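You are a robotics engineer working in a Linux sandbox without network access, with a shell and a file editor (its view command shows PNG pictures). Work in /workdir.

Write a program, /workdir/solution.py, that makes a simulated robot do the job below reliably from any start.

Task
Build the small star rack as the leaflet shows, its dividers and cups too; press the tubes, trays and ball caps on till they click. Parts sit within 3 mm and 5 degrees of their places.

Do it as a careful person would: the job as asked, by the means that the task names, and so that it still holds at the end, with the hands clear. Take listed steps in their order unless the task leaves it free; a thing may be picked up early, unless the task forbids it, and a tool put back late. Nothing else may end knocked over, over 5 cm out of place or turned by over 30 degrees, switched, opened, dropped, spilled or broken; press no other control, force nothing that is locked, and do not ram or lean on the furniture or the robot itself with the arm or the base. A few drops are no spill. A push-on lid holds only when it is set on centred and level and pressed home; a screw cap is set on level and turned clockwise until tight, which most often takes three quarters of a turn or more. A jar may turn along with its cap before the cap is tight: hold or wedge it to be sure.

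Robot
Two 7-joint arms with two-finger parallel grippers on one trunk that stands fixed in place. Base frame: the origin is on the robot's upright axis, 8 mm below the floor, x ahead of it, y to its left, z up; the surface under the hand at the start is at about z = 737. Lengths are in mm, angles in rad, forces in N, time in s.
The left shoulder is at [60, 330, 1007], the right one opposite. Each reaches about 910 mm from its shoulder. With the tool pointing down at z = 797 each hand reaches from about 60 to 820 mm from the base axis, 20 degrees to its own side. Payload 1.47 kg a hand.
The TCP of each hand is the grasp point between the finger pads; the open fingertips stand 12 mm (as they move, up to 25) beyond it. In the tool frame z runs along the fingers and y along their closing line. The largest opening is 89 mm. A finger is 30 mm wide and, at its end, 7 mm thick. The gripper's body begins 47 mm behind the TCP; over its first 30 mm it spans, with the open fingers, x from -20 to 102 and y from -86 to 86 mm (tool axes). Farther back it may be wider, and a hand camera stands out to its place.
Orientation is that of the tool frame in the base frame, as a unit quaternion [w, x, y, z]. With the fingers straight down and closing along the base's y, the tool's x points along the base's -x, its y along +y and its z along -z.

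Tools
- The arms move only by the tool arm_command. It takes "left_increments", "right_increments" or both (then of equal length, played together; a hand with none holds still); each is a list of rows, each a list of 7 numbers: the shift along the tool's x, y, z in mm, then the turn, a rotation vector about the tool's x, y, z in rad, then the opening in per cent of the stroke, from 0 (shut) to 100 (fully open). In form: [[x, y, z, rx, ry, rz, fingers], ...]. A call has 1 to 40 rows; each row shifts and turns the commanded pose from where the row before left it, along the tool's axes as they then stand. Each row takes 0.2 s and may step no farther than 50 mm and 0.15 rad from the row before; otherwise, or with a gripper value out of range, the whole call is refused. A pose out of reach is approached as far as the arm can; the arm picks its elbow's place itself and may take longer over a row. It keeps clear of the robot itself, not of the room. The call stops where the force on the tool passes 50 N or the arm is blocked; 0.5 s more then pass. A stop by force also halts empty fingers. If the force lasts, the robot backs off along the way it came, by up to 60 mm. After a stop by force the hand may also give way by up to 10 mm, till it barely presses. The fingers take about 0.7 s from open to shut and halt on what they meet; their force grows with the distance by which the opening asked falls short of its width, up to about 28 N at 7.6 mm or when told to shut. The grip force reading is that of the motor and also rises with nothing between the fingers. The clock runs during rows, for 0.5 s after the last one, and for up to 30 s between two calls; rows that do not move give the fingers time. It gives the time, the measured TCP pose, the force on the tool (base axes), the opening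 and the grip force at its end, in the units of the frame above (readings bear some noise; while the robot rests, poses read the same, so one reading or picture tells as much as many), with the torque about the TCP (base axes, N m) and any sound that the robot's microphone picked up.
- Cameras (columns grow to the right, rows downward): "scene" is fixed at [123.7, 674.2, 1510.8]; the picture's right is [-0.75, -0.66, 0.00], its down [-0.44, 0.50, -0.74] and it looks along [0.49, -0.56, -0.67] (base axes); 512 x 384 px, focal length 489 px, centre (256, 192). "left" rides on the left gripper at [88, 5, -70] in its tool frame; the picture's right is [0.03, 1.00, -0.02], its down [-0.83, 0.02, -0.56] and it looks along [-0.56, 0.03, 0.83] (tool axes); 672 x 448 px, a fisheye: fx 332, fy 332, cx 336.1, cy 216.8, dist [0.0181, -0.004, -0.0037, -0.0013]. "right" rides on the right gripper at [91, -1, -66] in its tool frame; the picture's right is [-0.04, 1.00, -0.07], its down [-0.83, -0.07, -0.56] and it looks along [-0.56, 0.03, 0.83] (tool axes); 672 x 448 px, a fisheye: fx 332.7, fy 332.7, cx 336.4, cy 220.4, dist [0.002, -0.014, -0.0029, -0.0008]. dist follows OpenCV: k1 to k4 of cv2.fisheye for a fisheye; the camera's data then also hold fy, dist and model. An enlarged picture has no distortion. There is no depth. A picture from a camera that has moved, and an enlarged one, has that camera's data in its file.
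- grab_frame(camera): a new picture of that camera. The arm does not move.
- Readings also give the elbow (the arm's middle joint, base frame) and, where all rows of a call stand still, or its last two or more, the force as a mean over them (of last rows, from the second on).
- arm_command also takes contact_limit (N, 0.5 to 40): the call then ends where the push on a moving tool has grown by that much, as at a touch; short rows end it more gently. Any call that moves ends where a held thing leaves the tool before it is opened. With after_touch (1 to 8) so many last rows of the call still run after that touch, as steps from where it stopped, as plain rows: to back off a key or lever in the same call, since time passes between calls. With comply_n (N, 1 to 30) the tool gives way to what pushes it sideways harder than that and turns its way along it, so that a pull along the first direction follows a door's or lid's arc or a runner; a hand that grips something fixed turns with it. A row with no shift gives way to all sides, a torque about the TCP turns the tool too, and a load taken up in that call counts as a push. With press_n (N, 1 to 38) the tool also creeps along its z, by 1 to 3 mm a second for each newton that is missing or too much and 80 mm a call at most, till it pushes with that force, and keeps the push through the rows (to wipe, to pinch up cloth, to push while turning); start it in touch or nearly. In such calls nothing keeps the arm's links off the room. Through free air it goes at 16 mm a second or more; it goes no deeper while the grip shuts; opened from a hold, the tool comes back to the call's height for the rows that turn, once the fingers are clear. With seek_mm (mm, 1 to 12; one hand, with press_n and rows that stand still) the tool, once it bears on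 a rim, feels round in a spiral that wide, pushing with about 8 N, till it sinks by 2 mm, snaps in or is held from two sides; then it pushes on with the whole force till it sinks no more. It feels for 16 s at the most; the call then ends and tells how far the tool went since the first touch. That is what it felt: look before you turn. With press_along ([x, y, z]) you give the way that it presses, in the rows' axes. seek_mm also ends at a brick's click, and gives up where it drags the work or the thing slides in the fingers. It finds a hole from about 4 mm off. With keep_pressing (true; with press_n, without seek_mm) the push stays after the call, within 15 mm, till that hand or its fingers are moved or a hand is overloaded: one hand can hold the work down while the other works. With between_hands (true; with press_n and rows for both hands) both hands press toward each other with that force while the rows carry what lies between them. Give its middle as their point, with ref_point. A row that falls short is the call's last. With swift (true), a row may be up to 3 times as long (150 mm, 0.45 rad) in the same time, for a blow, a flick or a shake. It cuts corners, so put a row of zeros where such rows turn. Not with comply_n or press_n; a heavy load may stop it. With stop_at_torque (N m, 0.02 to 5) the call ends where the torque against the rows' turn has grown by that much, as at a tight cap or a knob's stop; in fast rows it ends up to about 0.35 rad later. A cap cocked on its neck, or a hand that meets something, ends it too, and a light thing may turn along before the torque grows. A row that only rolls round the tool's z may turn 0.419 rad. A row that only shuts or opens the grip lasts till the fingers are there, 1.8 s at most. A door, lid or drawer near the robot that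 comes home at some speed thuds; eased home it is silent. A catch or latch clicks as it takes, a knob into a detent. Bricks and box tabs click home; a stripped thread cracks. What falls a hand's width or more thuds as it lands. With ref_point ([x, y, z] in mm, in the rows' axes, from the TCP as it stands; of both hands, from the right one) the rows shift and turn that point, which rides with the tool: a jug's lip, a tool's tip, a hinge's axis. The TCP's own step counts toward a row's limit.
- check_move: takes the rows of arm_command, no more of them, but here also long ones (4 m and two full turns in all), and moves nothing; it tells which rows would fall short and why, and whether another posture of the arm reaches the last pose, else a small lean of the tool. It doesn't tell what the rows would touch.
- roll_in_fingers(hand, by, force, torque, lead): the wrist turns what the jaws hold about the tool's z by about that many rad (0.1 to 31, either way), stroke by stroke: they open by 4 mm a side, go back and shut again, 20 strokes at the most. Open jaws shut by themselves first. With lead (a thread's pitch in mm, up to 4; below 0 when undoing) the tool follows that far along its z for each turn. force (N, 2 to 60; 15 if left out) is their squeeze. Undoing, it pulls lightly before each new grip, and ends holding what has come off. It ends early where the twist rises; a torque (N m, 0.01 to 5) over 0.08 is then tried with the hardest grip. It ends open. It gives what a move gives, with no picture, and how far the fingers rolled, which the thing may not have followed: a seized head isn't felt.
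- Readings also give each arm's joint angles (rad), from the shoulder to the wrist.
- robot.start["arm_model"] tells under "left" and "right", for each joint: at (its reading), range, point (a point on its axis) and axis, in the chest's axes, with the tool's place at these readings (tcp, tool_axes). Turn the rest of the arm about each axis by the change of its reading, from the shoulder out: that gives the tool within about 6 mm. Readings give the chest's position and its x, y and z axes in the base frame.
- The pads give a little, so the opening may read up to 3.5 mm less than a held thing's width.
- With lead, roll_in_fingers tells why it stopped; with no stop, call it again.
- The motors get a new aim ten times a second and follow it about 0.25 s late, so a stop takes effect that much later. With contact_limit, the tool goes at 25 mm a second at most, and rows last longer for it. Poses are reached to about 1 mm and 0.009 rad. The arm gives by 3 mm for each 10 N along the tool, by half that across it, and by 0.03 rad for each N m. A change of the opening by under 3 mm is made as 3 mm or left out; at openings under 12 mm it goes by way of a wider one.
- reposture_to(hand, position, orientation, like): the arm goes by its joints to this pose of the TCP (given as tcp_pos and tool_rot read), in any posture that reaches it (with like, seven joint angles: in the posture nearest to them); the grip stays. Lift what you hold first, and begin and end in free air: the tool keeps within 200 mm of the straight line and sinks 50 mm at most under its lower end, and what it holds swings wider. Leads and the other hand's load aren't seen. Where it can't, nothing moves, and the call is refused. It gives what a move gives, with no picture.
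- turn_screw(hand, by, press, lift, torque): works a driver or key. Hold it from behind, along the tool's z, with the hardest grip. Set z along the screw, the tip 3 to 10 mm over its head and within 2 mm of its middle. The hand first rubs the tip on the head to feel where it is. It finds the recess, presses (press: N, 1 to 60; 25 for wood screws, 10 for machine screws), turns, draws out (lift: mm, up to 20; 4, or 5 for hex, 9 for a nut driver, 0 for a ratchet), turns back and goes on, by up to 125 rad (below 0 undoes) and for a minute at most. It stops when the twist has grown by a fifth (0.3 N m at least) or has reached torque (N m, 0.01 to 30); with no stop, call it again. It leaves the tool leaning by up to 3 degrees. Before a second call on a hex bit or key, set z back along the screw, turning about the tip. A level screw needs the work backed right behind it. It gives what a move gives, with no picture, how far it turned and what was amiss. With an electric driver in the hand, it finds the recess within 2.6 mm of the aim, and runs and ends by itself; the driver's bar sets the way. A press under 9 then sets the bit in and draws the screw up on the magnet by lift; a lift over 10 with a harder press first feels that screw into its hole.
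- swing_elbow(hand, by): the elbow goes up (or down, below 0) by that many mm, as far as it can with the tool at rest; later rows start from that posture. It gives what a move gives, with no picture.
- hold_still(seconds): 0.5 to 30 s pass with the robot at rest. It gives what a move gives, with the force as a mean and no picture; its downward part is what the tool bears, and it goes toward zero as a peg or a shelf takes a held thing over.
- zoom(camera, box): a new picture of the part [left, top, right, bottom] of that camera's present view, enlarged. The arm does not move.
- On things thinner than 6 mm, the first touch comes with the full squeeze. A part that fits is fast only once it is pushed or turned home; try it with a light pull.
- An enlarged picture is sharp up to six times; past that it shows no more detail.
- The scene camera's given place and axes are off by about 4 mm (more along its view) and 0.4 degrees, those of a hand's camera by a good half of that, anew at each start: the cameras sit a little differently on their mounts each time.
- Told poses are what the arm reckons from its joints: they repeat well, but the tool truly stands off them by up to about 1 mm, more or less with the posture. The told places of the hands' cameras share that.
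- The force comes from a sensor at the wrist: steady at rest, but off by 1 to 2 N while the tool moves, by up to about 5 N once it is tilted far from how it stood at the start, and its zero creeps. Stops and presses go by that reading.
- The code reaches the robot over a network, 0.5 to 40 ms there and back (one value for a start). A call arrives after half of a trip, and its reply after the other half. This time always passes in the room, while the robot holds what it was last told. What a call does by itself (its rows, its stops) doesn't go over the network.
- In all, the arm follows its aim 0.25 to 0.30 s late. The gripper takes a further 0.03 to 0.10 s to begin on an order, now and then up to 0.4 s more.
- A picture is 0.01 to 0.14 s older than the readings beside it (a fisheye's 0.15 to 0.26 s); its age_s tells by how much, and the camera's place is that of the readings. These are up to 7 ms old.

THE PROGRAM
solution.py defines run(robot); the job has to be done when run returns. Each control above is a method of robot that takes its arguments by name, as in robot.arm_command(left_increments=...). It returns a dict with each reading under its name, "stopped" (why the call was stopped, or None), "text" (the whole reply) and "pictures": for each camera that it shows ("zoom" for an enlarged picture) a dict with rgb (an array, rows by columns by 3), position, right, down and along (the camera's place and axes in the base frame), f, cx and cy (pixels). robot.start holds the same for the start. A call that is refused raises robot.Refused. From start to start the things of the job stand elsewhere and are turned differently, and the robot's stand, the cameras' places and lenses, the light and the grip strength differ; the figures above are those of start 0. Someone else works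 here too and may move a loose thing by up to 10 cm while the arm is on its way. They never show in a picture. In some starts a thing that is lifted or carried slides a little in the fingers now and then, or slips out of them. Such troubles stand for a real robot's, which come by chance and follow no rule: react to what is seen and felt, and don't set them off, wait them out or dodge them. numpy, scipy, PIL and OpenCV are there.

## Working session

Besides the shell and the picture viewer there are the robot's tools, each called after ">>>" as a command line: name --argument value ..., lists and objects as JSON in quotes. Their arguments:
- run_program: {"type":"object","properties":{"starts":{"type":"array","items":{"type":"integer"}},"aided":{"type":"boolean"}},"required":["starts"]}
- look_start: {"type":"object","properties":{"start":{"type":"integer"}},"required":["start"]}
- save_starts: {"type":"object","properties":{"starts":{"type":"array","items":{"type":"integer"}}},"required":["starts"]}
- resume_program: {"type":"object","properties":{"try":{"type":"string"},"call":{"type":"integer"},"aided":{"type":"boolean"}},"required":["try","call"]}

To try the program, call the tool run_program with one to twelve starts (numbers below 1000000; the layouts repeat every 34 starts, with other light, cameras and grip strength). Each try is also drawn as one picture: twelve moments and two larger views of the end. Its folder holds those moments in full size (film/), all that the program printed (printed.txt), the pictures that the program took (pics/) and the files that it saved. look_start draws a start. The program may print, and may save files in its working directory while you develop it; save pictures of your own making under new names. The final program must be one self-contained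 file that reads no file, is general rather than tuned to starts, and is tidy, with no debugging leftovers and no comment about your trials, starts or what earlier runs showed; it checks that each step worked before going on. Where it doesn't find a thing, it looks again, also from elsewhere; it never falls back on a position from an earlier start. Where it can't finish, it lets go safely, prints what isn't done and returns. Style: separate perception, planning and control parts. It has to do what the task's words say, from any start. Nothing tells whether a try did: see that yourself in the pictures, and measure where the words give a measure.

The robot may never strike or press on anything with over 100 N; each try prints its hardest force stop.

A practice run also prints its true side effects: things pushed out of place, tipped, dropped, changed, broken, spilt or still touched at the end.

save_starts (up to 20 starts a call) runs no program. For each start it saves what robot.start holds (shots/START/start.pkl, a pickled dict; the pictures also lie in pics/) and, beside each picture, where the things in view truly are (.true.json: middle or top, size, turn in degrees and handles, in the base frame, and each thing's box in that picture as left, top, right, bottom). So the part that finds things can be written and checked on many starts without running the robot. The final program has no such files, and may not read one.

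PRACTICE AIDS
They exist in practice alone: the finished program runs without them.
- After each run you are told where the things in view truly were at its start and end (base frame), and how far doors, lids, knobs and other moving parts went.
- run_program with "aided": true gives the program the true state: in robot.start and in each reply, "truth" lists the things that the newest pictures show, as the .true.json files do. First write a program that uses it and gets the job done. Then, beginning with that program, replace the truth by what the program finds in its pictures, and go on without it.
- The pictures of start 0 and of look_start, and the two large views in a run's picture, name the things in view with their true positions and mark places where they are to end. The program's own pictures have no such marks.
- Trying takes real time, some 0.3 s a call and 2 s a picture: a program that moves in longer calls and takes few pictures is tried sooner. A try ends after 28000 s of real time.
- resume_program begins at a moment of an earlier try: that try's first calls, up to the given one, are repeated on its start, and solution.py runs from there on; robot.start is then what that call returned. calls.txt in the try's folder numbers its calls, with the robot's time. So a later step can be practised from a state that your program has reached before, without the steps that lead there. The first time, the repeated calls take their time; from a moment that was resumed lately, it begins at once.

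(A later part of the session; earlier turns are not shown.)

```bash
cd /workdir && cat src/10_* src/20_* src/30_*
```

```text
import functools
import itertools
import math

import cv2
import numpy as np
from scipy import ndimage
from scipy.optimize import linear_sum_assignment
from scipy.spatial.transform import Rotation

# ======================================================================================
# GEOMETRY: poses are 4x4 matrices, lengths are in mm, angles in rad
# ======================================================================================

X, Y, Z = np.eye(3)
DEG = math.pi / 180


def pose(place=(0, 0, 0), axes=None):
    result = np.eye(4)
    result[:3, 3] = place
    if axes is not None:
        result[:3, :3] = axes
    return result


def turn(vector):
    """Rotation matrix of a rotation vector."""
    return cv2.Rodrigues(np.array(vector, float))[0]


def turn_of(axes):
    """Rotation vector of a rotation matrix."""
    return Rotation.from_matrix(axes[:3, :3]).as_rotvec()


def level_pose(x, y, z, yaw=0.0):
    return pose((x, y, z), turn(Z * yaw))


def inverse(t):
    return pose(-t[:3, :3].T @ t[:3, 3], t[:3, :3].T)


def apply(t, points):
    return np.asarray(points, float) @ t[:3, :3].T + t[:3, 3]


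def apply_each(poses, points):
    """The points as each of many poses places them: poses by points by 3."""
    return points @ poses[:, :3, :3].transpose(0, 2, 1) + poses[:, None, :3, 3]


def shifted(t, shift):
    result = np.array(t)
    result[..., :3, 3] += shift
    return result


def length(vectors):
    return np.sqrt(np.sum(np.square(vectors), axis=-1))


def unit(vectors):
    vectors = np.asarray(vectors, float)
    return vectors / np.maximum(length(vectors), 1e-9)[..., None]


def angle_between(a, b):
    return math.atan2(length(np.cross(a, b)), float(np.dot(a, b)))


def swing(a, b):
    """The smallest rotation that takes direction a to direction b."""
    axis = np.cross(a, b)
    if length(axis) < 1e-9:
        axis = np.cross(a, X if abs(a[0]) < 0.9 else Y)
    return turn(unit(axis) * angle_between(a, b))


def yaw_of(t):
    return math.atan2(t[1, 0], t[0, 0])


def tilt_of(t):
    return angle_between(t[:3, 2], Z)


def wrap(angle, period=2 * math.pi):
    return (angle + period / 2) % period - period / 2


def between(a, b, share):
    """The pose that lies a share of the way from a to b."""
    return pose(a[:3, 3] + share * (b[:3, 3] - a[:3, 3]), a[:3, :3] @ turn(share * turn_of(a[:3, :3].T @ b[:3, :3])))


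def gap_between(a, b):
    """Distance and angle between two poses."""
    return float(length(a[:3, 3] - b[:3, 3])), float(length(turn_of(a[:3, :3].T @ b[:3, :3])))


def grid(*ranges):
    return np.stack(np.meshgrid(*ranges, indexing="ij"), -1).reshape(-1, len(ranges))


def steps(reach, step):
    """Evenly spaced values from -reach to reach, with 0 among them."""
    count = math.ceil(reach / step - 1e-9)
    return np.linspace(-reach, reach, 2 * count + 1)


class Shape:
    """Solids (boxes, rods and balls) for hiding and clearance, and edges for fitting to pictures."""

    def __init__(self):
        self.frames = np.zeros((0, 4, 4))
        self.halves = np.zeros((0, 3))
        self.rounds = np.zeros((0, 3), bool)
        self.points = np.zeros((0, 3))
        self.tangents = np.zeros((0, 3))
        self.flanks = []
        self.domes = []

    def solid(self, centre, half, round_axes=(0, 0, 0), axes=None):
        self.frames = np.concatenate([self.frames, [pose(centre, axes)]])
        self.halves = np.vstack([self.halves, half])
        self.rounds = np.vstack([self.rounds, np.array(round_axes, bool)])
        return self

    def box(self, xs, ys, zs):
        spans = np.array([xs, ys, zs], float)
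        return self.solid(spans.mean(1), np.abs(spans[:, 1] - spans[:, 0]) / 2)

    def rod(self, x, y, zs, radius, outlined=True):
        if outlined:
            self.flanks.append((np.array([x, y, zs[0]], float), np.array([x, y, zs[1]], float), radius))
        return self.solid((x, y, np.mean(zs)), (radius, radius, abs(zs[1] - zs[0]) / 2), (1, 1, 0))

    def ball(self, centre, radius):
        self.domes.append((np.array(centre, float), radius))
        return self.solid(centre, [radius] * 3, (1, 1, 1))

    def edge(self, corners, closed=False, spacing=1.0):
        corners = np.array(corners, float)
        ends = np.roll(corners, -1, 0) if closed else corners[1:]
        for a, b in zip(corners, ends):
            count = max(1, round(length(b - a) / spacing))
            shares = (np.arange(count) + 0.5) / count
            self.points = np.vstack([self.points, a + shares[:, None] * (b - a)])
            self.tangents = np.vstack([self.tangents, np.tile(unit(b - a), (count, 1))])
        return self

    def ring(self, x, y, z, radius, count=40):
        angles = np.arange(count) * 2 * math.pi / count
        outward = np.outer(np.cos(angles), X) + np.outer(np.sin(angles), Y)
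        self.points = np.vstack([self.points, (x, y, z) + radius * outward])
        self.tangents = np.vstack([self.tangents, np.cross(Z, outward)])
        return self

    def add_solids(self, other, at):
        self.frames = np.concatenate([self.frames, at @ other.frames])
        self.halves = np.vstack([self.halves, other.halves])
        self.rounds = np.vstack([self.rounds, other.rounds])
        return self

    def add(self, other, at):
        self.add_solids(other, at)
        self.points = np.vstack([self.points, apply(at, other.points)])
        self.tangents = np.vstack([self.tangents, other.tangents @ at[:3, :3].T])
        self.flanks += [(apply(at, a), apply(at, b), radius) for a, b, radius in other.flanks]
        self.domes += [(apply(at, centre), radius) for centre, radius in other.domes]
        return self

    def distance(self, points):
        """Signed distance of each point from the nearest solid."""
        local = (points[None] - self.frames[:, None, :3, 3]) @ self.frames[:, :3, :3]
        rounds = self.rounds[:, None]
        radial = length(local * rounds)[..., None] - self.halves[:, None, :1]
        excess = np.where(rounds, np.where(X > 0, radial, -np.inf), np.abs(local) - self.halves[:, None])
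        return (length(np.maximum(excess, 0)) + np.minimum(excess.max(-1), 0)).min(0)

    def hides(self, points, eye, grow=-0.12):
        """Whether a solid, grown by that much, lies between each point and the eye."""
        hidden = np.zeros(len(points), bool)
        if not len(self.frames) or not len(points):
            return hidden
        centres = self.frames[:, :3, 3] - eye
        radii = length(self.halves + max(grow, 0))
        along = centres @ unit(points - eye).T
        passes = (along > -radii[:, None]) & (along ** 2 > (np.sum(centres ** 2, 1) - radii ** 2)[:, None])
        solids, rays = np.nonzero(passes)
        frames, rounds = self.frames[solids], self.rounds[solids]
        start = np.einsum("ni,nij->nj", points[rays] - frames[:, :3, 3], frames[:, :3, :3])
        way = np.einsum("ni,nij->nj", eye - points[rays], frames[:, :3, :3])
        way[np.abs(way) < 1e-9] = 1e-9
        halves = np.maximum(self.halves[solids] + grow, 0.01)
        near, far = (-halves - start) / way, (halves - start) / way
        enter, leave = np.minimum(near, far).max(-1), np.maximum(near, far).min(-1)
        start, way = start * rounds, way * rounds
        a, b = (way * way).sum(-1) + 1e-12, (start * way).sum(-1)
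        square = b * b - a * ((start * start).sum(-1) - halves[:, 0] ** 2)
        root = np.sqrt(np.maximum(square, 0))
        enter, leave = np.maximum(enter, (-b - root) / a), np.minimum(leave, (-b + root) / a)
        hidden[rays[(square > 0) & (np.maximum(enter, 0) < np.minimum(leave, 1))]] = True
        return hidden

    def outline(self, eye):
        """Points and tangents of all edges, with the contours of round solids as seen from the eye."""
        points, tangents = [self.points], [self.tangents]
        for a, b, radius in self.flanks:
            axis = unit(b - a)
            across = eye - a - axis * np.dot(eye - a, axis)
            ratio = radius / max(length(across), 1e-9)
            if ratio < 0.9:
                count = max(2, round(length(b - a)))
                line = a + np.outer((np.arange(count) + 0.5) / count, b - a) + radius * ratio * unit(across)
                side = radius * math.sqrt(1 - ratio ** 2) * np.cross(axis, unit(across))
                points += [line + side, line - side]
                tangents.append(np.tile(axis, (2 * count, 1)))
        for centre, radius in self.domes:
            ratio = min(radius / length(eye - centre), 0.9)
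            rim = Shape().ring(0, 0, radius * ratio, radius * math.sqrt(1 - ratio ** 2), 64)
            axes = swing(Z, unit(eye - centre))
            points.append(centre + rim.points @ axes.T)
            tangents.append(rim.tangents @ axes.T)
        return np.vstack(points), np.vstack(tangents)

    def skin(self, spacing):
        """Points spread over the surface of every solid."""
        points = []
        for frame, half, rounds in zip(self.frames, self.halves, self.rounds):
            local = grid(*[np.linspace(-1, 1, max(2 + r, math.ceil(2 * h / spacing) + 1)) for h, r in zip(half, rounds)])
            local = local[np.abs(local).max(1) > 0.999]
            if rounds.any():
                local[:, rounds] = unit(local[:, rounds]) * np.abs(local[:, rounds]).max(1)[:, None]
            points.append(apply(frame, local * half))
        return np.vstack(points)


# ======================================================================================
# MODELS: the kit and the hand. A part's origin is the middle of its foot, its z points up.
# ======================================================================================

POSTS = np.array([(88.0, 60.0), (-88.0, 60.0), (-88.0, -60.0), (88.0, -60.0)])
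PEG, FLOOR_TOP, RIM, TRAY_HEIGHT = 12.0, 16.0, 48.0, 60.0
SLOT_PITCH, RIB_TOP = 40.0, 44.0
TUBE_LENGTH, TUBE_RADIUS = 70.0, 8.0
TIER = RIM + TUBE_LENGTH - PEG
BALL_HEIGHT, BALL_RADIUS, SLEEVE_RADIUS = 17.5, 10.5, 8.35
DIVIDER_HEIGHT = 43.0
CUP_HEIGHT, HOOK_GAP_X, HOOK_UNDERSIDE, HOOK_LIP = 46.0, -21.5, 43.0, 31.0
BOARD_HALF, BOARD_THICKNESS, BOARD_GUESS = np.array((175.0, 400.0)), 8.0, 737.0
STROKE = 88.8


def star(centre, across, up, outer, inner):
    return [centre + (inner if k % 2 else outer) * (math.sin(k * math.pi / 5) * across + math.cos(k * math.pi / 5) * up)
            for k in range(10)]


def rounded_rectangle(a, b, radius, centre=(0, 0, 0), first=X, second=Y):
    """Corners of a rounded rectangle with half sides a and b, starting on the side of +first."""
    corners = []
    for k, (u, v) in enumerate(((1, 1), (-1, 1), (-1, -1), (1, -1))):
        for angle in np.linspace(k, k + 1, 4) * math.pi / 2:
            corners.append(centre + (u * (a - radius) + radius * math.cos(angle)) * first
                           + (v * (b - radius) + radius * math.sin(angle)) * second)
    return corners


def tray_shape():
    shape = Shape().box((-88, 88), (-60, 60), (PEG, FLOOR_TOP))
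    for x, y in POSTS:
        shape.rod(x, y, (PEG, RIM), 8).rod(x, y, (RIM, 58.5), 5).rod(x, y, (1.5, PEG), 5).rod(x, y, (0, TRAY_HEIGHT), 3.5, False)
        for z, radius in ((1.5, 5), (PEG, 8), (RIM, 8), (58.5, 5), (TRAY_HEIGHT, 3.5)):
            shape.ring(x, y, z, radius)
    for side in (-1, 1):
        shape.box((-88, 88), (side * 58.5, side * 61.5), (PEG, RIM)).box((side * 86.5, side * 89.5), (-60, 60), (PEG, RIM))
        for out, z in ((-1.5, FLOOR_TOP), (-1.5, RIM), (1.5, RIM), (1.5, PEG)):
            shape.edge([(-80, side * (60 + out), z), (80, side * (60 + out), z)])
            shape.edge([(side * (88 + out), -52, z), (side * (88 + out), 52, z)])
        for out in (-1.5, 1.5):
            for x in (-60, -20, 20, 60):
                shape.edge(star(np.array((x, side * (60 + out), 32)), X, Z, 7.7, 3.3), True, 2.5)
            for y in (-33, 0, 33):
                shape.edge(star(np.array((side * (88 + out), y, 32)), Y, Z, 7.7, 3.3), True, 2.5)
        for x in (-SLOT_PITCH, 0, SLOT_PITCH):
            shape.box((x - 4.9, x + 4.9), (side * 53.5, side * 58.5), (FLOOR_TOP, RIB_TOP))
        for y in (-24.5, 24.5):
            shape.box((side * 86.5, side * 89.5), (y - 2.5, y + 2.5), (RIM, RIM + 4))
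    for row in range(6):
        for column in range(7 - row % 2):
            centre = np.array((20 * (column - 3 + row % 2 / 2), 17.5 * (row - 2.5), FLOOR_TOP))
            shape.edge(star(centre, X, Y, 5.2, 2.0), True, 1.8)
    return shape


def tube_shape():
    shape = Shape().rod(0, 0, (0, TUBE_LENGTH), TUBE_RADIUS)
    for z in (0, TUBE_LENGTH):
        shape.ring(0, 0, z, TUBE_RADIUS, 50).ring(0, 0, z, 6.1, 24).ring(0, 0, z + (0.1 if z == 0 else -0.1), 5.5, 16)
    return shape


def cap_shape():
    shape = Shape().rod(0, 0, (0, 12), SLEEVE_RADIUS).ball((0, 0, BALL_HEIGHT), BALL_RADIUS)
    return shape.ring(0, 0, 0, SLEEVE_RADIUS, 50).ring(0, 0, 0, 6.1, 24)


def divider_shape():
    half = [(56.5, 0), (57.9, 2), (57.9, 30), (20, 30), (15, DIVIDER_HEIGHT)]
    contour = half + [(-y, z) for y, z in half[::-1]]
    shape = Shape().box((-1.55, 1.55), (-57.9, 57.9), (0, 30)).box((-1.55, 1.55), (-15, 15), (30, DIVIDER_HEIGHT))
    shape.box((-1.55, 1.55), (-17.5, 17.5), (30, 36.5))
    for x in (-1.55, 1.55):
        shape.edge([(x, y, z) for y, z in contour], True)
    for y, z in contour:
        shape.edge([(-1.55, y, z), (1.55, y, z)])
    return shape


def cup_shape():
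    """The hook is on the side of -x."""
    shape = Shape().box((-17.2, 17.2), (-26.3, 26.3), (0, 2))
    shape.edge(rounded_rectangle(19, 28, 5, Z * 45.3), True).edge(rounded_rectangle(17.2, 26.3, 3.5, Z * 45.5), True)
    shape.edge(rounded_rectangle(19, 28, 5, Z * 1.2), True)
    for side in (-1, 1):
        shape.box((side * 17.2, side * 19), (-24, 24), (0, 45.5)).box((-15, 15), (side * 26.3, side * 28), (0, 45.5))
        shape.edge([(-24, side * 20, HOOK_LIP), (-24, side * 20, HOOK_UNDERSIDE), (-19.5, side * 20, HOOK_UNDERSIDE)])
        for end in (-1, 1):
            shape.solid((side * 16.8, end * 25.8, 22.75), (0.9, 2.6, 22.75), axes=turn(Z * side * end * math.pi / 4))
    shape.box((-26.6, -19), (-20, 20), (HOOK_UNDERSIDE, 45.5)).box((-26, -24), (-20, 20), (HOOK_LIP, HOOK_UNDERSIDE))
    shape.edge([(-20, -20, 45.5), (-26.6, -20, 45.5), (-26.6, 20, 45.5), (-20, 20, 45.5)])
    return shape.edge([(-26, -20, 43), (-26, -20, HOOK_LIP), (-26, 20, HOOK_LIP), (-26, 20, 43)])


def board_shape():
    """The board that the kit lies on; its origin is the middle of its top."""
    a, b = BOARD_HALF
    shape = Shape().box((-a, a), (-b, b), (-BOARD_THICKNESS, 0))
    return shape.edge([(a, b, 0), (-a, b, 0), (-a, -b, 0), (a, -b, 0)], True, 5.0)


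def stands_shape():
    """The small blocks and pegs that are fixed to the board."""
    shape = Shape()
    for x, y in itertools.product((-85, -135), (-115, -35, 35, 115)):
        shape.box((x - 10, x + 10), (y - 7, y + 7), (0, 13))
    for side, y in itertools.product((-1, 1), (195, 245, 295, 345)):
        shape.rod(-45, side * y, (0, 13), 6, False)
< truncated lines 352-387 >
...orange", "tray"): 1, ("purple", "cup"): 2,
       ("blue", "tube"): 4, ("white", "tube"): 4, ("purple", "divider"): 4, ("white", "cap"): 4}


def fingertip(opening):
    """How far the fingertips stand beyond the TCP at an opening; they swing on 55 mm links."""
    return math.sqrt(55 ** 2 - (35.47 - (STROKE - opening) / 2) ** 2) - 30.04


def finger_shape(opening):
    """Both finger plates with their pads, in the tool frame."""
    shape, tip = Shape(), fingertip(opening)
    for side in (-1, 1):
        face, inner, outer = (side * (opening / 2 + depth) for depth in (0.0, 2.0, 7.0))
        shape.edge(rounded_rectangle(14.55, 20.4, 2.9, np.array((0, face, tip - 21.8)), X, Z), True)
        shape.box((-14.5, 14.5), (face, inner), (tip - 39.3, tip - 4.3)).box((-11.6, 11.6), (face, inner), (tip - 42.2, tip - 1.4))
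        for y in (inner, outer):
            nose = rounded_rectangle(15.9, 21, 4, np.array((0, y, tip - 21)), X, Z)[:8]
            shape.edge([(15.9, y, tip - 40)] + nose + [(-15.9, y, tip - 40)])
        shape.box((-15.9, 15.9), (inner, outer), (tip - 42, tip - 4)).box((-11.9, 11.9), (inner, outer), (tip - 4, tip))
        shape.box((-9.5, 9.5), (outer, side * (opening / 2 + 13.5)), (tip - 44, tip - 10))
        shape.flanks.append((np.array((11.9, inner, tip - 4)), np.array((11.9, outer, tip - 4)), 4.0))
    return shape


def hand_shape(opening, mount):
    """The whole hand as solids in the tool frame; mount is the pose of its camera there."""
    shape, tip = finger_shape(opening), fingertip(opening)
    elbow = np.array((44 + 0.42 * opening, -43 - 0.25 * opening))
    for side in (-1, 1):
        knuckle = np.array((opening / 2 + 11, tip - 44))
        span = elbow - knuckle
        centre = (knuckle + elbow) / 2
        shape.solid((0, side * centre[0], centre[1]), (14, length(span) / 2 + 9, 10),
                    axes=turn(X * side * math.atan2(span[1], span[0])))
    shape.box((-27, 27), (-52, 52), (-80, -47)).box((-35, 35), (-52, 52), (-148, -80)).box((-57, -34), (-18, 18), (-119, -77))
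    shape.rod(0, 0, (-185, -148), 42, False).box((-12, 12), (-54, 54), (-175, -152))
    shape.solid(apply(mount, (0, 0, -14)), (13, 13, 12), axes=mount[:3, :3])
    return shape.solid((60, mount[1, 3], -103), (34, 6, 6), axes=turn(Y * -32 * DEG))


# ======================================================================================
# PERCEPTION: pictures, and the fitting of a shape's edges to them
# ======================================================================================

class View:
    """One picture with its camera. The hand that took it, and other blockers, are shapes in the base frame."""

    def __init__(self, picture, correction=None):
        self.rgb = np.asarray(picture["rgb"])
        axes = np.stack([picture["right"], picture["down"], picture["along"]], 1)
        self.told = pose(picture["position"], Rotation.from_matrix(axes).as_matrix())
        self.camera = self.told if correction is None else self.told @ correction
        self.focal = np.array([picture["f"], picture.get("fy", picture["f"])], float)
        self.centre = np.array([picture["cx"], picture["cy"]], float) - 0.5
        self.lens = np.array(picture["dist"], float) if picture.get("model") == "fisheye" else None
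        self.size = np.array(self.rgb.shape[1::-1])
        self.tool, self.hand, self.blockers = None, Shape(), Shape()
        self.tones = cv2.GaussianBlur(np.sqrt(self.rgb.astype(np.float32) + 8), (0, 0), 0.7)
        self._field = self._open = None

    @property
    def eye(self):
        return self.camera[:3, 3]

    def _stretch(self, angle):
        square = angle * angle
        return 1 + square * (self.lens[0] + square * (self.lens[1] + square * (self.lens[2] + square * self.lens[3])))

    def project(self, points):
        local = (points - self.eye) @ self.camera[:3, :3]
        if self.lens is None:
            return local[..., :2] / np.maximum(local[..., 2:], 1e-3) * self.focal + self.centre
        radius = np.maximum(length(local[..., :2]), 1e-9)
        angle = np.arctan2(radius, local[..., 2])
        scale = angle * self._stretch(np.minimum(angle, 1.2)) / radius
        return local[..., :2] * scale[..., None] * self.focal + self.centre

    def rays(self, pixels):
        flat = (np.asarray(pixels, float) - self.centre) / self.focal
        depth = np.ones(flat.shape[:-1])
        if self.lens is not None:
            angle = radius = np.maximum(length(flat), 1e-9)
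            for _ in range(4):
                angle = radius / self._stretch(angle)
            depth = radius / np.tan(angle)
        return unit(np.concatenate([flat, depth[..., None]], -1)) @ self.camera[:3, :3].T

    def holds(self, pixels, margin=2):
        inside = ((pixels >= margin) & (pixels <= self.size - 1 - margin)).all(-1)
        if self.lens is not None:
            inside &= length((pixels - self.centre) / self.focal) < 1.0
        return inside

    def mask(self, parts):
        """Makes the hand and these parts the blockers."""
        self.blockers = Shape().add_solids(self.hand, pose())
        for part in parts:
            self.blockers.add_solids(part.shape, part.at)
        return self

    def open_pixels(self):
        """1 where the picture shows the room and not the hand, else 0."""
        if self._open is None:
            pixels = grid(np.arange(2, self.size[1], 4), np.arange(2, self.size[0], 4))[:, ::-1]
            free = self.holds(pixels) & ~self.hand.hides(self.eye + 200 * self.rays(pixels), self.eye, 1.5)
            free = cv2.erode(free.reshape(-1, (self.size[0] + 1) // 4).astype(np.float32), np.ones((3, 3)))
            self._open = cv2.resize(free, tuple(self.size))
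        return self._open

    def scale(self, point):
        """Pixels per mm at a point."""
        return float(self.focal[0] / max(length(point - self.eye), 1.0))

    def slopes(self, points):
        """How the pixel of each point moves with the point: points by 2 by 3."""
        return np.stack([self.project(points + 0.05 * a) - self.project(points - 0.05 * a) for a in (X, Y, Z)], -1) * 10

    def field(self):
        """Edge direction at each pixel as a complex number of twice the angle, saturating at length 1."""
        if self._field is None:
            across, down = (cv2.Sobel(self.tones, cv2.CV_32F, 1 - k, k, scale=0.125) for k in (0, 1))
            xx, yy, xy = (across * across).sum(-1), (down * down).sum(-1), (across * down).sum(-1)
            self._field = np.stack([xx - yy, 2 * xy], -1) / (xx + yy + 0.25 ** 2)[..., None]
        return self._field


def sample(image, pixels, mode=cv2.INTER_LINEAR):
    """Image values at an array of pixels of any shape."""
    flat = np.ascontiguousarray(pixels, np.float32).reshape(-1, 2)
    padded = np.zeros((len(flat) // 1024 + 1, 1024, 2), np.float32)
    padded.reshape(-1, 2)[:len(flat)] = flat
    values = cv2.remap(image, padded, None, mode, borderMode=cv2.BORDER_REPLICATE)
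    return values.reshape(-1, *image.shape[2:])[:len(flat)].reshape(pixels.shape[:-1] + image.shape[2:])


def visible_edges(shape, at, view, most):
    """Up to so many edge points of a shape that a view shows, with their tangents, in the shape's frame."""
    eye = apply(inverse(at), view.eye)
    points, tangents = shape.outline(eye)
    facing = length(np.cross(unit(points - eye), tangents)) > 0.3
    chosen = np.flatnonzero(view.holds(view.project(apply(at, points)), 5) & facing)
    chosen = np.random.default_rng(0).permutation(chosen)[:2 * most]
    chosen = chosen[~shape.hides(points[chosen], eye)]
    chosen = chosen[~view.blockers.hides(apply(at, points[chosen]), view.eye, 1.0)][:most]
    return points[chosen], tangents[chosen]


def edge_geometry(view, points, tangents):
    """Pixels of edge points, their normals in the picture, and the points' slopes."""
    slopes = view.slopes(points)
    along = unit((slopes @ tangents[..., None])[..., 0])
    return view.project(points), along[:, ::-1] * (1, -1), slopes


def find_edges(view, pixels, normals, reach):
    """Offset along each normal to the likeliest edge within reach (px), and how clear that edge is (0 to 1)."""
    offsets = np.arange(-math.ceil(2 * reach) - 2, math.ceil(2 * reach) + 3) * 0.5
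    line = pixels[:, None] + offsets[:, None] * normals[:, None]
    aside = (normals[:, ::-1] * (1, -1))[:, None]
    profile = sum(sample(view.tones, line + k * aside, cv2.INTER_CUBIC) for k in (-1, 0, 1)) / 3
    strength = length(profile[:, 2:] - profile[:, :-2])
    before, middle, after = strength[:, :-2], strength[:, 1:-1], strength[:, 2:]
    offsets = offsets[2:-2]
    merit = np.sqrt(middle) * np.exp(-(offsets / reach) ** 2) * ((middle >= before) & (middle > after))
    rows, best = np.arange(len(pixels)), merit.argmax(1)
    before, middle, after = before[rows, best], middle[rows, best], after[rows, best]
    fine = 0.25 * (before - after) / np.minimum(before - 2 * middle + after, -1e-6)
    clear = middle ** 2 / (middle ** 2 + 0.25 ** 2) * (merit[rows, best] > 0)
    return offsets[best] + np.clip(fine, -0.25, 0.25), clear


class Freedom:
    """The ways a pose may be wrong: shifts along and turns about the axes of a frame, with their likely sizes."""

    def __init__(self, frame, shifts, turns):
        self.frame = frame
        self.sizes = np.maximum(np.r_[shifts, np.multiply(turns, DEG)], 1e-6)

    def motion(self, change):
        return self.frame @ pose(change[:3], turn(change[3:])) @ inverse(self.frame)

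    def slopes(self, points):
        """How points move with each of the six changes: points by 3 by 6."""
        axes = self.frame[:3, :3]
        turns = np.stack([np.cross(axis, points - self.frame[:3, 3]) for axis in axes.T], -1)
        return np.concatenate([np.broadcast_to(axes, turns.shape), turns], -1)


class Fit:
    """A fitted pose; support is the share of the visible edge points that lie on an edge of the pictures."""

    def __init__(self, at, support=0.0, count=0):
        self.at, self.support, self.count = at, support, count


def search_pose(shape, at, views, frame, shifts, turns, step=1.0):
    """The best of a grid of poses around a guess; shifts (mm) and turns (degrees) give the grid's reach."""
    freedom = Freedom(frame, shifts, turns)
    seen = [(view, *visible_edges(shape, at, view, 300)) for view in views]
    seen = [(view, apply(at, points), tangents @ at[:3, :3].T) for view, points, tangents in seen if len(points) > 5]
    if not seen:
        return at
    levers = np.sqrt(np.mean(np.sum(freedom.slopes(np.vstack([s[1] for s in seen])) ** 2, 1), 0))
    reaches = np.r_[shifts, np.multiply(turns, DEG)]
    changes = grid(*[steps(reach, step / max(lever, 1e-3)) for reach, lever in zip(reaches, levers)])
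    score = np.zeros(len(changes))
    for view, points, tangents in seen:
        pixels, normals, slopes = edge_geometry(view, points, tangents)
        moves = (slopes @ freedom.slopes(points)).reshape(-1, 6).astype(np.float32)
        field = cv2.GaussianBlur(view.field(), (0, 0), max(0.5, 0.45 * step * view.scale(points.mean(0))))
        wanted = np.stack([normals[:, 0] ** 2 - normals[:, 1] ** 2, 2 * normals[:, 0] * normals[:, 1]], -1).astype(np.float32)
        for first in range(0, len(changes), 4000):
            batch = changes[first:first + 4000].astype(np.float32)
            moved = (batch @ moves.T).reshape(len(batch), -1, 2) + pixels.astype(np.float32)
            score[first:first + 4000] += sample(field, moved).reshape(len(batch), -1) @ wanted.ravel()
    score *= 1 - 0.03 * np.sum((changes / freedom.sizes) ** 2, 1)
    return freedom.motion(changes[score.argmax()]) @ at


def edge_terms(view, points, tangents, reach):
    """For edge points in the base frame: offsets (px) to the picture's edges, their weights, and their slopes."""
    pixels, normals, slopes = edge_geometry(view, points, tangents)
    reach = max(1.5, reach * view.scale(points.mean(0)))
    offsets, clear = find_edges(view, pixels, normals, reach)
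    return offsets, clear / (1 + (offsets / (0.4 * reach)) ** 2), (normals[:, None] @ slopes)[:, 0]


def edge_support(shape, at, views, most=500, tolerance=0.35):
    """A Fit that tells how much of the shape's outline the views confirm at this pose, within a tolerance (mm)."""
    votes = []
    for view in views:
        points, tangents = visible_edges(shape, at, view, most)
        if len(points):
            points = apply(at, points)
            pixels, normals, _ = edge_geometry(view, points, tangents @ at[:3, :3].T)
            reach = max(1.0, tolerance * view.scale(points.mean(0)))
            offsets, clear = find_edges(view, pixels, normals, 1.5 * reach)
            votes += list(clear * (np.abs(offsets) < reach))
    return Fit(at, float(np.mean(votes)) if votes else 0.0, len(votes))


def refine_pose(shape, at, views, freedom, prior=None, reaches=(1.5, 1.0, 0.6, 0.4), most=700):
    """Fits a shape's edges to the views, from a pose that is right to about the first reach (mm)."""
    prior = at if prior is None else prior
    offset = inverse(freedom.frame) @ at @ inverse(prior) @ freedom.frame
    change = np.r_[offset[:3, 3], turn_of(offset)]
    for reach in reaches:
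        seen = [(view, *visible_edges(shape, at, view, most)) for view in views]
        for _ in range(2):
            normal = np.diag(freedom.sizes ** -2.0)
            pull = -normal @ change
            for view, points, tangents in seen:
                if len(points) > 3:
                    points = apply(at, points)
                    offsets, weights, slopes = edge_terms(view, points, tangents @ at[:3, :3].T, reach)
                    rows = (slopes[:, None] @ freedom.slopes(points))[:, 0]
                    normal = normal + rows.T @ (rows * weights[:, None])
                    pull = pull + rows.T @ (weights * offsets)
            change = change + np.linalg.solve(normal, pull)
            at = freedom.motion(change) @ prior
    return edge_support(shape, at, views)


def register(view, shape, at):
    """Shifts a view's camera so that its picture agrees with a shape at a known pose, and tells whether it does."""
    frame = pose(at[:3, 3], view.camera[:3, :3])
    guess = search_pose(shape, at, [view], frame, (8, 8, 0), (0, 0, 0), 0.7)
    fit = refine_pose(shape, guess, [view], Freedom(frame, (4, 4, 0.5), (0, 0, 0)), at, (1.0, 0.6))
    view.camera = shifted(view.camera, at[:3, 3] - fit.at[:3, 3])
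    return fit.support > 0.42 and fit.count > 50


def calibrate_mount(view, mount, opening):
    """The true pose of a hand's camera in the tool frame, from where its picture shows the fingers."""
    view.camera, fingers = mount, finger_shape(opening)
    found = search_pose(fingers, np.eye(4), [view], mount, (5, 5, 11), (0, 0, 0), 0.6)
    fit = refine_pose(fingers, found, [view], Freedom(mount, [2, 2, 4], [0.15] * 3), np.eye(4), (0.8, 0.6, 0.4))
    return inverse(fit.at) @ mount if fit.support > 0.5 else mount
```

```bash
cd /workdir && sed -n 108,150p src/20_*; cat src/35_* src/40_*
```

```text
    for x, y in itertools.product((-85, -135), (-115, -35, 35, 115)):
        shape.box((x - 10, x + 10), (y - 7, y + 7), (0, 13))
    for side, y in itertools.product((-1, 1), (195, 245, 295, 345)):
        shape.rod(-45, side * y, (0, 13), 6, False)
    return shape


SHAPES = {"tray": tray_shape(), "tube": tube_shape(), "cap": cap_shape(), "divider": divider_shape(), "cup": cup_shape()}
BOARD, STANDS = board_shape(), stands_shape()


class Step:
    """A step of the leaflet: parts of one colour and kind, and their seats in the frame of the base tray."""

    def __init__(self, colour, kind, tier, seats):
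        self.colour, self.kind, self.tier = colour, kind, tier
        self.seats = [shifted(seat, Z * tier * TIER) for seat in seats]

    def takes(self, part):
        return (part.colour, part.kind) == (self.colour, self.kind)


ON_POSTS = [pose((x, y, RIM)) for x, y in POSTS]
IN_OUTER_SLOTS = [pose((x, 0, FLOOR_TOP)) for x in (-SLOT_PITCH, SLOT_PITCH)]
IN_MIDDLE_SLOT = [pose(Z * FLOOR_TOP)]
ON_SHORT_WALLS = [level_pose(0, 0, 0, yaw) @ pose((POSTS[0, 0] - HOOK_GAP_X, 0, RIM - HOOK_UNDERSIDE)) for yaw in (0, math.pi)]
LEAFLET = [
    Step("pink", "tray", 0, [pose()]),
    Step("purple", "divider", 0, IN_OUTER_SLOTS),
    Step("white", "tube", 0, ON_POSTS),
    Step("yellow", "tray", 1, [pose()]),
    Step("purple", "divider", 1, IN_MIDDLE_SLOT),
    Step("blue", "tube", 1, ON_POSTS),
    Step("orange", "tray", 2, [pose()]),
    Step("purple", "divider", 2, IN_MIDDLE_SLOT),
    Step("white", "cap", 2, ON_POSTS),
    Step("purple", "cup", 2, ON_SHORT_WALLS),
]
# What the kit holds, with the parts that are easiest to tell apart first.
KIT = {("pink", "tray"): 1, ("yellow", "tray"): 1, ("orange", "tray"): 1, ("purple", "cup"): 2,
       ("blue", "tube"): 4, ("white", "tube"): 4, ("purple", "divider"): 4, ("white", "cap"): 4}


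# ======================================================================================
# PERCEPTION: finding the board and the parts in pictures from above
# ======================================================================================

def trust(view, points, pixels):
    """How much a view counts at each point: most from nearby and from straight above."""
    way = view.eye - points
    return sample(view.open_pixels(), pixels) * (np.maximum(way[..., 2], 0) * 300 / np.sum(way * way, -1)) ** 2


def find_board(views):
    """The board's pose, from the rim of its top, which is lighter than the table."""
    xs, ys = np.arange(100, 940, 4.0), np.arange(-740, 740, 4.0)
    points = grid(xs, ys, [BOARD_GUESS]).reshape(len(xs), len(ys), 3)
    rise, total = np.zeros((len(xs), len(ys), 2), np.float32), 0.03
    for view in views:
        pixels = view.project(points)
        weight = cv2.erode(trust(view, points, pixels), np.ones((5, 5)))[..., None]
        slope = np.stack(np.gradient(cv2.GaussianBlur(np.log(sample(view.tones, pixels)).mean(-1), (0, 0), 1)), -1)
        rise, total = rise + weight * slope / (length(slope)[..., None] + 0.01), total + weight
    rise = cv2.GaussianBlur((rise / total).astype(np.float32), (0, 0), 1)
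    centres = grid(np.arange(320, 720, 4.0), np.arange(-260, 260, 4.0))
    rim, inward = BOARD.points[::2], np.cross(Z, BOARD.tangents[::2])
    best = (-np.inf, None)
    for yaw in steps(16, 1) * DEG:
        axes = turn(Z * yaw)
        cells = (centres[:, None] + (rim @ axes.T)[:, :2] - (xs[0], ys[0])) / 4
        score = sample(rise, cells[..., ::-1]).reshape(len(centres), -1) @ (inward @ axes.T)[:, :2].ravel()
        best = max(best, (score.max(), level_pose(*centres[score.argmax()], BOARD_GUESS, yaw)), key=lambda pair: pair[0])
    at = search_pose(BOARD, best[1], views, best[1], (6, 6, 16), (0, 0, 0.8), 2.0)
    return refine_pose(BOARD, at, views, Freedom(at, [4, 4, 4], [0, 0, 1]), reaches=(4, 3, 2, 1.5))


HUES = {"purple": (-25, 24), "pink": (24, 75), "orange": (82, 163), "yellow": (165, 205)}
CUES = ["purple", "pink", "orange", "yellow", "blue", "white"]
CELL, LAYER = 2.0, 4.0
TIPPED = turn(Y * 90 * DEG)

# The ways that each kind may rest on a floor, its middle over the origin, and after what turn each looks the same.
RESTS = {
    "tray": [(pose(), 180)],
    "tube": [(pose(), 0), (pose((-35, 0, TUBE_RADIUS), TIPPED), 180)],
    "cap": [(pose(), 0), (pose((-14, 0, 8.3), turn(Y * 83 * DEG)), 360)],
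    "divider": [(pose(), 180), (pose((-18, 0, 1.55), TIPPED), 360)],
    "cup": [(pose(), 180), (pose((-23, 0, 19), TIPPED), 360), (pose((0, 23, 28), turn(X * 90 * DEG)), 360)],
}
# Points of each kind that show its colour from most sides.
PROBES = {
    "tray": np.vstack([grid([-88, 88], [-60, -30, 0, 30, 60], [42]), grid([-50, 0, 50], [-60, 60], [42]), grid([-60, 60], [-35, 35], [14])]),
    "tube": np.vstack([Shape().ring(0, 0, 69.5, 6.8, 8).points, grid([0], [0], [5, 20, 35, 50, 62])]),
    "cap": np.vstack([Shape().ring(0, 0, BALL_HEIGHT, 7, 6).points, Shape().ring(0, 0, 3, 5.5, 4).points, grid([0], [0], [10, 24])]),
    "divider": np.vstack([grid([0], [-53, -35, 0, 35, 53], [4, 26]), grid([0], [-10, 10], [39])]),
    "cup": np.vstack([grid([-16, 16], [-24, 0, 24], [4, 42]), grid([0], [-26, 26], [42])]),
}


class Part:
    """A part of the kit. Once it is in the rack, seat is its pose on the base tray; it is home when that is checked."""

    def __init__(self, colour, kind, at):
        self.colour, self.kind, self.at, self.shape = colour, kind, at, SHAPES[kind]
        self.seat, self.home, self.views = None, False, []

    def __str__(self):
        return f"{self.colour} {self.kind}"

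    @property
    def middle(self):
        return apply(self.at, PROBES[self.kind].mean(0))


def colour_cues(view, board):
    """For each pixel, how much it looks like each colour of the kit; colours are taken against the board's."""
    logs = np.log(cv2.GaussianBlur(view.rgb.astype(np.float32), (0, 0), 0.9) + 6)
    points = apply(board, grid(steps(170, 6), steps(395, 6), [0]))
    pixels = view.project(points)
    weights = trust(view, points, pixels)
    if not weights.any():
        return None
    wood = sample(logs, pixels[weights > 0.15 * weights.max()])
    reference = np.median(wood, 0)
    for _ in range(3):
        off = (wood - reference).std(1)
        reference = np.median(wood[off <= 1.2 * np.median(off)], 0)
    red, green, blue = np.moveaxis(logs - reference, -1, 0)
    hue, chroma = np.arctan2(red - green, blue - green) / DEG, np.hypot(red - green, blue - green)
    cues = {name: np.clip(((high - low) / 2 - np.abs(wrap(hue - (low + high) / 2, 360))) / 6 + 0.7, 0, 1)
            * np.clip((chroma - 0.12) / (0.55 if name in ("yellow", "orange") else 0.25), 0, 1) for name, (low, high) in HUES.items()}
    cues["blue"] = np.clip((blue - red - 0.5) / 0.35, 0, 1) * np.clip((green - red - 0.08) / 0.15, 0, 1)
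    cues["white"] = (np.clip((1.12 * blue - 0.68 * red - 0.08 * green - 0.06) / 0.28, 0, 1) * (1 - cues["blue"])
                     * np.clip((0.1 + green - red) / 0.08, 0, 1) * np.clip((green + 0.6) / 0.3, 0, 1))
    return np.stack([cues[name] for name in CUES], -1).astype(np.float32)


class Overhead:
    """Colour cues of several views, brought together in level layers over a window of the table."""

    def __init__(self, views, board, middle, half):
        self.board, self.layers = board, {}
        self.cues = [(view, cues) for view in views for cues in [colour_cues(view, board)] if cues is not None]
        self.xs, self.ys = (np.arange(m - h, m + h, CELL) for m, h in zip(middle, half))
        self.cells = grid(self.xs, self.ys).reshape(len(self.xs), len(self.ys), 2)

    def layer(self, height):
        """The mean cues at about a height: colours by rows by columns."""
        level = round((height - self.board[2, 3]) / LAYER)
        if level not in self.layers:
            size = self.cells.shape[1::-1]
            xs, ys = (cv2.resize(self.cells[..., k], (size[0] // 5, size[1] // 5)) for k in (0, 1))
            points = np.dstack([xs, ys, np.full_like(xs, self.board[2, 3] + level * LAYER)])
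            total, weights = 0.0, 0.02
            for view, cues in self.cues:
                pixels = view.project(points).astype(np.float32)
                weight = cv2.resize(trust(view, points, pixels).astype(np.float32), size)[..., None]
                pixels = cv2.resize(pixels, size)
                seen = np.dstack([cv2.remap(np.ascontiguousarray(half), pixels, None, cv2.INTER_LINEAR) for half in np.dsplit(cues, 2)])
                total, weights = total + weight * seen, weights + weight
            self.layers[level] = np.ascontiguousarray(np.moveaxis(total / weights, -1, 0))
        return self.layers[level]

    def mean_cue(self, colour, points):
        """For each cell, the mean cue at these points, taken from that cell."""
        total = np.zeros(self.cells.shape[:2], np.float32)
        rows, columns = total.shape
        for x, y, z in points:
            i, j = round(x / CELL), round(y / CELL)
            total[max(-i, 0):rows - max(i, 0), max(-j, 0):columns - max(j, 0)] += \
                self.layer(z)[CUES.index(colour), max(i, 0):rows + min(i, 0), max(j, 0):columns + min(j, 0)]
        return total / len(points)

    def propose(self, colour, kind, floors, count):
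        """The likeliest poses of a kind on some floors, each a height with the cells where it is the floor."""
        found = []
        for (rest, period), (height, where) in itertools.product(RESTS[kind], floors):
            inside = apply(shifted(rest, Z * height), PROBES[kind])
            half = np.abs(inside[:, :2]).max(0) + (20 if kind == "tray" else 10)
            around = np.array(rounded_rectangle(*half, half.min() * 0.6, Z * inside[:, 2].mean()))[::2 if period == 0 else 1]
            yaws = np.arange(0, max(period, 1), min(30, 280 / half.max())) * DEG
            best, which = np.full(self.cells.shape[:2], -1.0, np.float32), np.zeros(self.cells.shape[:2], int)
            for k, yaw in enumerate(yaws):
                score = self.mean_cue(colour, inside @ turn(Z * yaw).T) - 0.7 * self.mean_cue(colour, around @ turn(Z * yaw).T)
                which[score > best] = k
                best = np.maximum(best, score)
            peaks = (best == ndimage.maximum_filter(best, 2 * round(min(half.min(), 25) / CELL / 1.3) + 1)) & (best > 0.12) & where
            found += [(best[i, j], level_pose(*self.cells[i, j], height, yaws[which[i, j]]) @ rest)
                      for i, j in sorted(np.argwhere(peaks), key=lambda cell: -best[tuple(cell)])[:count]]
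        return sorted(found, key=lambda pair: -pair[0])

    def floors(self):
        """The board and the table round it, which ends a little in front of the board."""
        local = (self.cells - self.board[:2, 3]) @ self.board[:2, :2]
        outside = (np.abs(local) - BOARD_HALF).max(-1)
        return [(self.board[2, 3], outside < 4), (self.board[2, 3] - BOARD_THICKNESS, (outside > 0) & (local[..., 0] > -BOARD_HALF[0] - 55))]


def best_views(views, point, count=4):
    weights = [float(trust(view, point, view.project(point))) for view in views]
    return [views[k] for k in np.argsort(weights)[::-1][:count] if weights[k] > 0.12 * max(weights)]


def spun(at, centre, yaw):
    """A pose turned about the upright through a point."""
    return level_pose(*centre, yaw) @ shifted(at, -centre)


def fit_resting(kind, at, views, reach, turned=True):
    """Fits a part that rests on a floor near a guess; with turned, also the ways round that look much the same."""
    shape, middle = SHAPES[kind], apply(at, PROBES[kind].mean(0))
    upright = tilt_of(at) < 0.3
    round_ = upright and kind in ("tube", "cap")
    ways = {"tray": 2, "cup": 2, "cap": 1 if upright else 6}.get(kind, 1) if turned else 1
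    slack = 0 if round_ else {"tray": 4, "divider": 6, "cup": 12, "tube": 10, "cap": 30}[kind]
    step = max(0.6, 1.1 / max(view.scale(middle) for view in views))
    fits = []
    for way in range(ways):
        guess = search_pose(shape, spun(at, middle, 2 * math.pi * way / ways), views, pose(middle), (reach, reach, 0), (0, 0, slack),
                            step * (1.6 if kind == "tray" else 1))
        if kind == "tray":
            guess = search_pose(shape, guess, views, pose(middle), (2, 2, 6), (4, 4, 0), 1.6 * step)
        free = Freedom(pose(middle), (3, 3, 3 if kind == "tray" else 0.5), (2, 2, 2) if kind == "tray" else (0.2, 0.2, slack))
        fits.append(refine_pose(shape, guess, views, free, reaches=(2 * step, 1.2 * step, 0.7 * step), most=400))
    return max(fits, key=lambda fit: fit.support)


def clashes(part, others):
    """Whether a part would fill room that another one takes."""
    return any(length(part.middle - other.middle) < 200
               and (other.shape.distance(apply(inverse(other.at) @ part.at, PROBES[part.kind])) < 0.5).mean() > 0.15 for other in others)


def colour_share(overhead, part, colour):
    """How much of a colour the views show on a part."""
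    points = apply(part.at, PROBES[part.kind])
    total, weights = 0.0, 1e-6
    for view, cues in overhead.cues:
        pixels = view.project(points)
        weight = trust(view, points, pixels) * ~view.blockers.hides(points, view.eye)
        total, weights = total + weight @ sample(cues[..., CUES.index(colour)], pixels), weights + weight.sum()
    return total / weights


def find_parts(overhead, colour, kind, count, known, floors):
    """Up to so many parts of one colour and kind that are not known yet."""
    views, rated = [view.mask(known) for view, _ in overhead.cues], []
    for score, at in overhead.propose(colour, kind, floors, 2 * count + 3):
        part = Part(colour, kind, at)
        near = best_views(views, part.middle)
        if not near or clashes(part, known) or (kind == "tray" and any(merit > 1.2 for merit, _ in rated)):
            continue
        fit = fit_resting(kind, at, near, 6)
        part.at, share = fit.at, colour_share(overhead, Part(colour, kind, fit.at), colour)
        usual = tilt_of(fit.at) < 0.3 or kind == "cap"
        if fit.support > 0.38 and fit.count > 40 and share > 0.35:
            outside = (np.abs(apply(inverse(overhead.board), part.middle)[:2]) - BOARD_HALF).max()
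            doubt = 0.2 * (len(near) < 2) + 0.2 * np.clip(outside / 60, 0, 1) * (kind != "tray")
            rated.append((fit.support + 0.5 * score + 0.3 * share + 0.15 * usual - doubt, part))
    found = []
    for _, part in sorted(rated, key=lambda pair: -pair[0]):
        if len(found) < count and not clashes(part, known + found):
            found.append(part)
    return found


# ======================================================================================
# PERCEPTION: what is known of the table, and keeping it up to date
# ======================================================================================

SURE = 0.42


def sphere_of_directions(count):
    heights, angles = 1 - (2 * np.arange(count) + 1) / count, np.arange(count) * 2.399963
    return np.c_[np.sqrt(1 - heights ** 2)[:, None] * np.c_[np.cos(angles), np.sin(angles)], heights]


def fit_cap(at, views, reach):
    """Fits a cap that may stand, lie or lean; its ball is found first, then the way that its sleeve points."""
    shape, ball = SHAPES["cap"], Shape().ball((0, 0, 0), BALL_RADIUS)
    near = pose(apply(at, Z * BALL_HEIGHT))
    ups = [up for up in sphere_of_directions(150) if up[2] > -0.55] + [Z, at[:3, 2]]
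    guesses = [fit_resting("cap", at, views, reach, False).at]
    for rise in (-7, 0, 7) if len(views) < 2 else (0,):
        start = shifted(near, Z * rise)
        centre = search_pose(ball, start, views, start, (reach + 4, reach + 4, 0 if len(views) < 2 else 9), (0, 0, 0), 0.9)[:3, 3]
        poses = [pose(centre - BALL_HEIGHT * up, swing(Z, up)) for up in ups]
        guesses += sorted(poses, key=lambda guess: -edge_support(shape, guess, views, 150, 0.9).support)[:3]
    fits = []
    for guess in guesses:
        free = Freedom(guess @ pose(Z * BALL_HEIGHT), (1.5, 1.5, 1.5), (8, 8, 0))
        fits.append(refine_pose(shape, guess, views, free, reaches=(1.5, 1.0, 0.6, 0.4), most=300))
    return max(fits, key=lambda fit: fit.support)


def fit_held(load, views):
    """Fits a part between the fingers, where it may have slid or turned; the pose is in the base frame."""
    shape, tool = load.part.shape, views[0].tool
    at, pads = tool @ load.held, tool @ pose(load.grasp.pad)
    round_ = load.part.kind in ("tube", "cap")
    best = Fit(at)
    for shift, swivel, step in ((3, 4, 0.7), (12, 24, 1.3)):
        guess = search_pose(shape, at, views, pads, (shift, 0, shift), (0, swivel * (2 if load.part.kind == "cap" else 1), 0), step)
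        guess = search_pose(shape, guess, views, pads, (0, 0, 0), (8, 0, 8) if load.part.kind == "cap" else (2 * (not round_), 0, 0), 0.7)
        free = Freedom(pads, (shift / 2, 0.3, shift / 2), (5, 6, 5) if load.part.kind == "cap" else (1.5, swivel / 2, 1))
        fit = refine_pose(shape, guess, views, free, at, (1.4, 0.9, 0.6, 0.4))
        if fit.support > best.support + 0.03:
            best = fit
        if best.support > 0.7:
            break
    return best


class Scene:
    """The board and the parts that are on it or in the rack; a part that is held or lost is not among them."""

    def __init__(self):
        self.board, self.parts = level_pose(505, 0, BOARD_GUESS), []

    @property
    def built(self):
        return [part for part in self.parts if part.seat is not None]

    @property
    def loose(self):
        return [part for part in self.parts if part.seat is None]

    @property
    def rack(self):
        return self.built[0].at @ inverse(self.built[0].seat)

    @property
    def top_tray(self):
        return [part for part in self.built if part.kind == "tray"][-1]

    def others(self, part):
        return [other for other in self.parts if other is not part]

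    def move_rack(self, rack):
        for part in self.built:
            part.at = rack @ part.seat

    def missing(self, held=()):
        """How many of each colour and kind are not accounted for."""
        known = [(part.colour, part.kind) for part in self.parts + list(held)]
        return {sort: count - known.count(sort) for sort, count in KIT.items() if known.count(sort) < count}

    def floors(self, overhead):
        """Where a part may rest: the board, the table, and the inside of each tray."""
        floors = overhead.floors()
        for tray in self.parts:
            if tray.kind == "tray":
                local = (overhead.cells - tray.at[:2, 3]) @ tray.at[:2, :2]
                floors.append((tray.at[2, 3] + FLOOR_TOP, (np.abs(local) < POSTS[0] - 5).all(-1)))
        return floors

    def find(self, views, held=(), middle=None, half=(310, 560)):
        """Adds the missing parts that some views show, within a window."""
        overhead = Overhead(views, self.board, self.board[:2, 3] if middle is None else middle[:2], half)
        for (colour, kind), count in self.missing(held).items():
            floors = overhead.floors() if middle is None or kind == "tray" else self.floors(overhead)
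            self.parts += find_parts(overhead, colour, kind, count, self.parts, floors)

    def level_board(self):
        """Takes the board's height from the parts that stand on it, which tell it better than its rim."""
        feet = [part.at[2, 3] for part in self.loose if part.kind != "tray" and tilt_of(part.at) < 0.1]
        feet = [foot for foot in feet if abs(foot - self.board[2, 3]) < 4]
        if len(feet) > 3:
            self.board = shifted(self.board, Z * (np.median(feet) - self.board[2, 3]))

    def least_seen(self, views, hint):
        """The spot on the table near a hint that the views show least."""
        spots = apply(self.board, grid(steps(220, 20), steps(500, 20), [12]))
        seen = sum(trust(view, spots, view.project(spots)) * ~view.mask(self.parts).blockers.hides(spots, view.eye) for view in views)
        merit = np.exp(-length(spots[:, :2] - hint[:2]) / 220) / (0.25 + seen)
        for part in self.parts:
            merit[part.shape.distance(apply(inverse(part.at), spots)) < 8] = 0
        return spots[ndimage.uniform_filter(merit.reshape(23, -1), 5, mode="constant").argmax()]

    def refit(self, part, views):
        """Fits a loose part again in close views, and tells whether it is still there."""
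        for view in part.views + views:
            view.mask(self.others(part))
        fit = fit_cap(part.at, part.views + views, 6) if part.kind == "cap" else fit_resting(part.kind, part.at, views, 6)
        fit = edge_support(part.shape, fit.at, views)
        if fit.support < SURE or fit.count < 30:
            return False
        part.at, part.views = fit.at, views
        return True

    def forget_moved(self, view, target):
        """Drops the loose parts near a target that a view should show, and does not."""
        for part in self.loose:
            if part is not target and length(part.middle - target.middle) < 220:
                view.mask(self.others(part))
                before = edge_support(part.shape, part.at, [view])
                points = apply(part.at, PROBES[part.kind])
                in_sight = view.holds(view.project(points), 20) & ~view.blockers.hides(points, view.eye, 2.0)
                if in_sight.mean() > 0.7 and before.support < 0.33 and view.scale(part.middle) > 1.1:
                    if fit_resting(part.kind, part.at, [view], 5, False).support < 0.33:
                        self.parts.remove(part)

    def fit_rack(self, views, also=(), without=None):
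        """Fits the rack by its top tray and the tubes on it, and tells whether it is still there."""
        built = [part for part in self.built if part is not without]
        level = max(part.seat[2, 3] for part in built if part.kind == "tray")
        shape, top = Shape(), [part for part in built if part.kind in ("tray", "tube") and part.seat[2, 3] > level - 1]
        for part in top:
            shape.add(part.shape, part.seat)
        for view in views:
            view.mask([part for part in self.parts if part not in top] + list(also))
        middle = apply(self.rack, Z * (level + RIM))
        frame = level_pose(*middle, yaw_of(self.rack))
        rack = frame @ pose(-Z * (level + RIM))
        for shift, yaw, step in ((3, 1.5, 0.8), (14, 8, 1.8)):
            guess = search_pose(shape, rack, views, frame, (shift, shift, 0), (0, 0, yaw), step)
            guess = search_pose(shape, guess, views, frame, (2, 2, 3), (0, 0, 0), 0.8)
            fit = refine_pose(shape, guess, views, Freedom(frame, (shift, shift, 1.5), (0.3, 0.3, yaw)), rack)
            if fit.support > SURE + 0.1:
                break
        if fit.support > SURE:
            self.move_rack(fit.at)
        return fit.support > SURE

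    def fit_seated(self, part, views):
        """Fits a part that should be at its seat, apart from the rest of the rack."""
        for view in views:
            view.mask(self.others(part))
        frame = part.at @ pose(Z * {"cup": HOOK_UNDERSIDE, "tray": PEG}.get(part.kind, 0))
        round_ = part.kind in ("tube", "cap")
        guess = search_pose(part.shape, shifted(part.at, Z * 3), views, frame, (0, 0, 6), (3, 3, 0), 0.7)
        free = Freedom(frame, (0.4, 0.4, 4) if round_ else (1, 1, 4), (1.5, 1.5, 0) if round_ else (2, 2, 1))
        return refine_pose(part.shape, guess, views, free, part.at, (1.4, 0.9, 0.6, 0.4))
```

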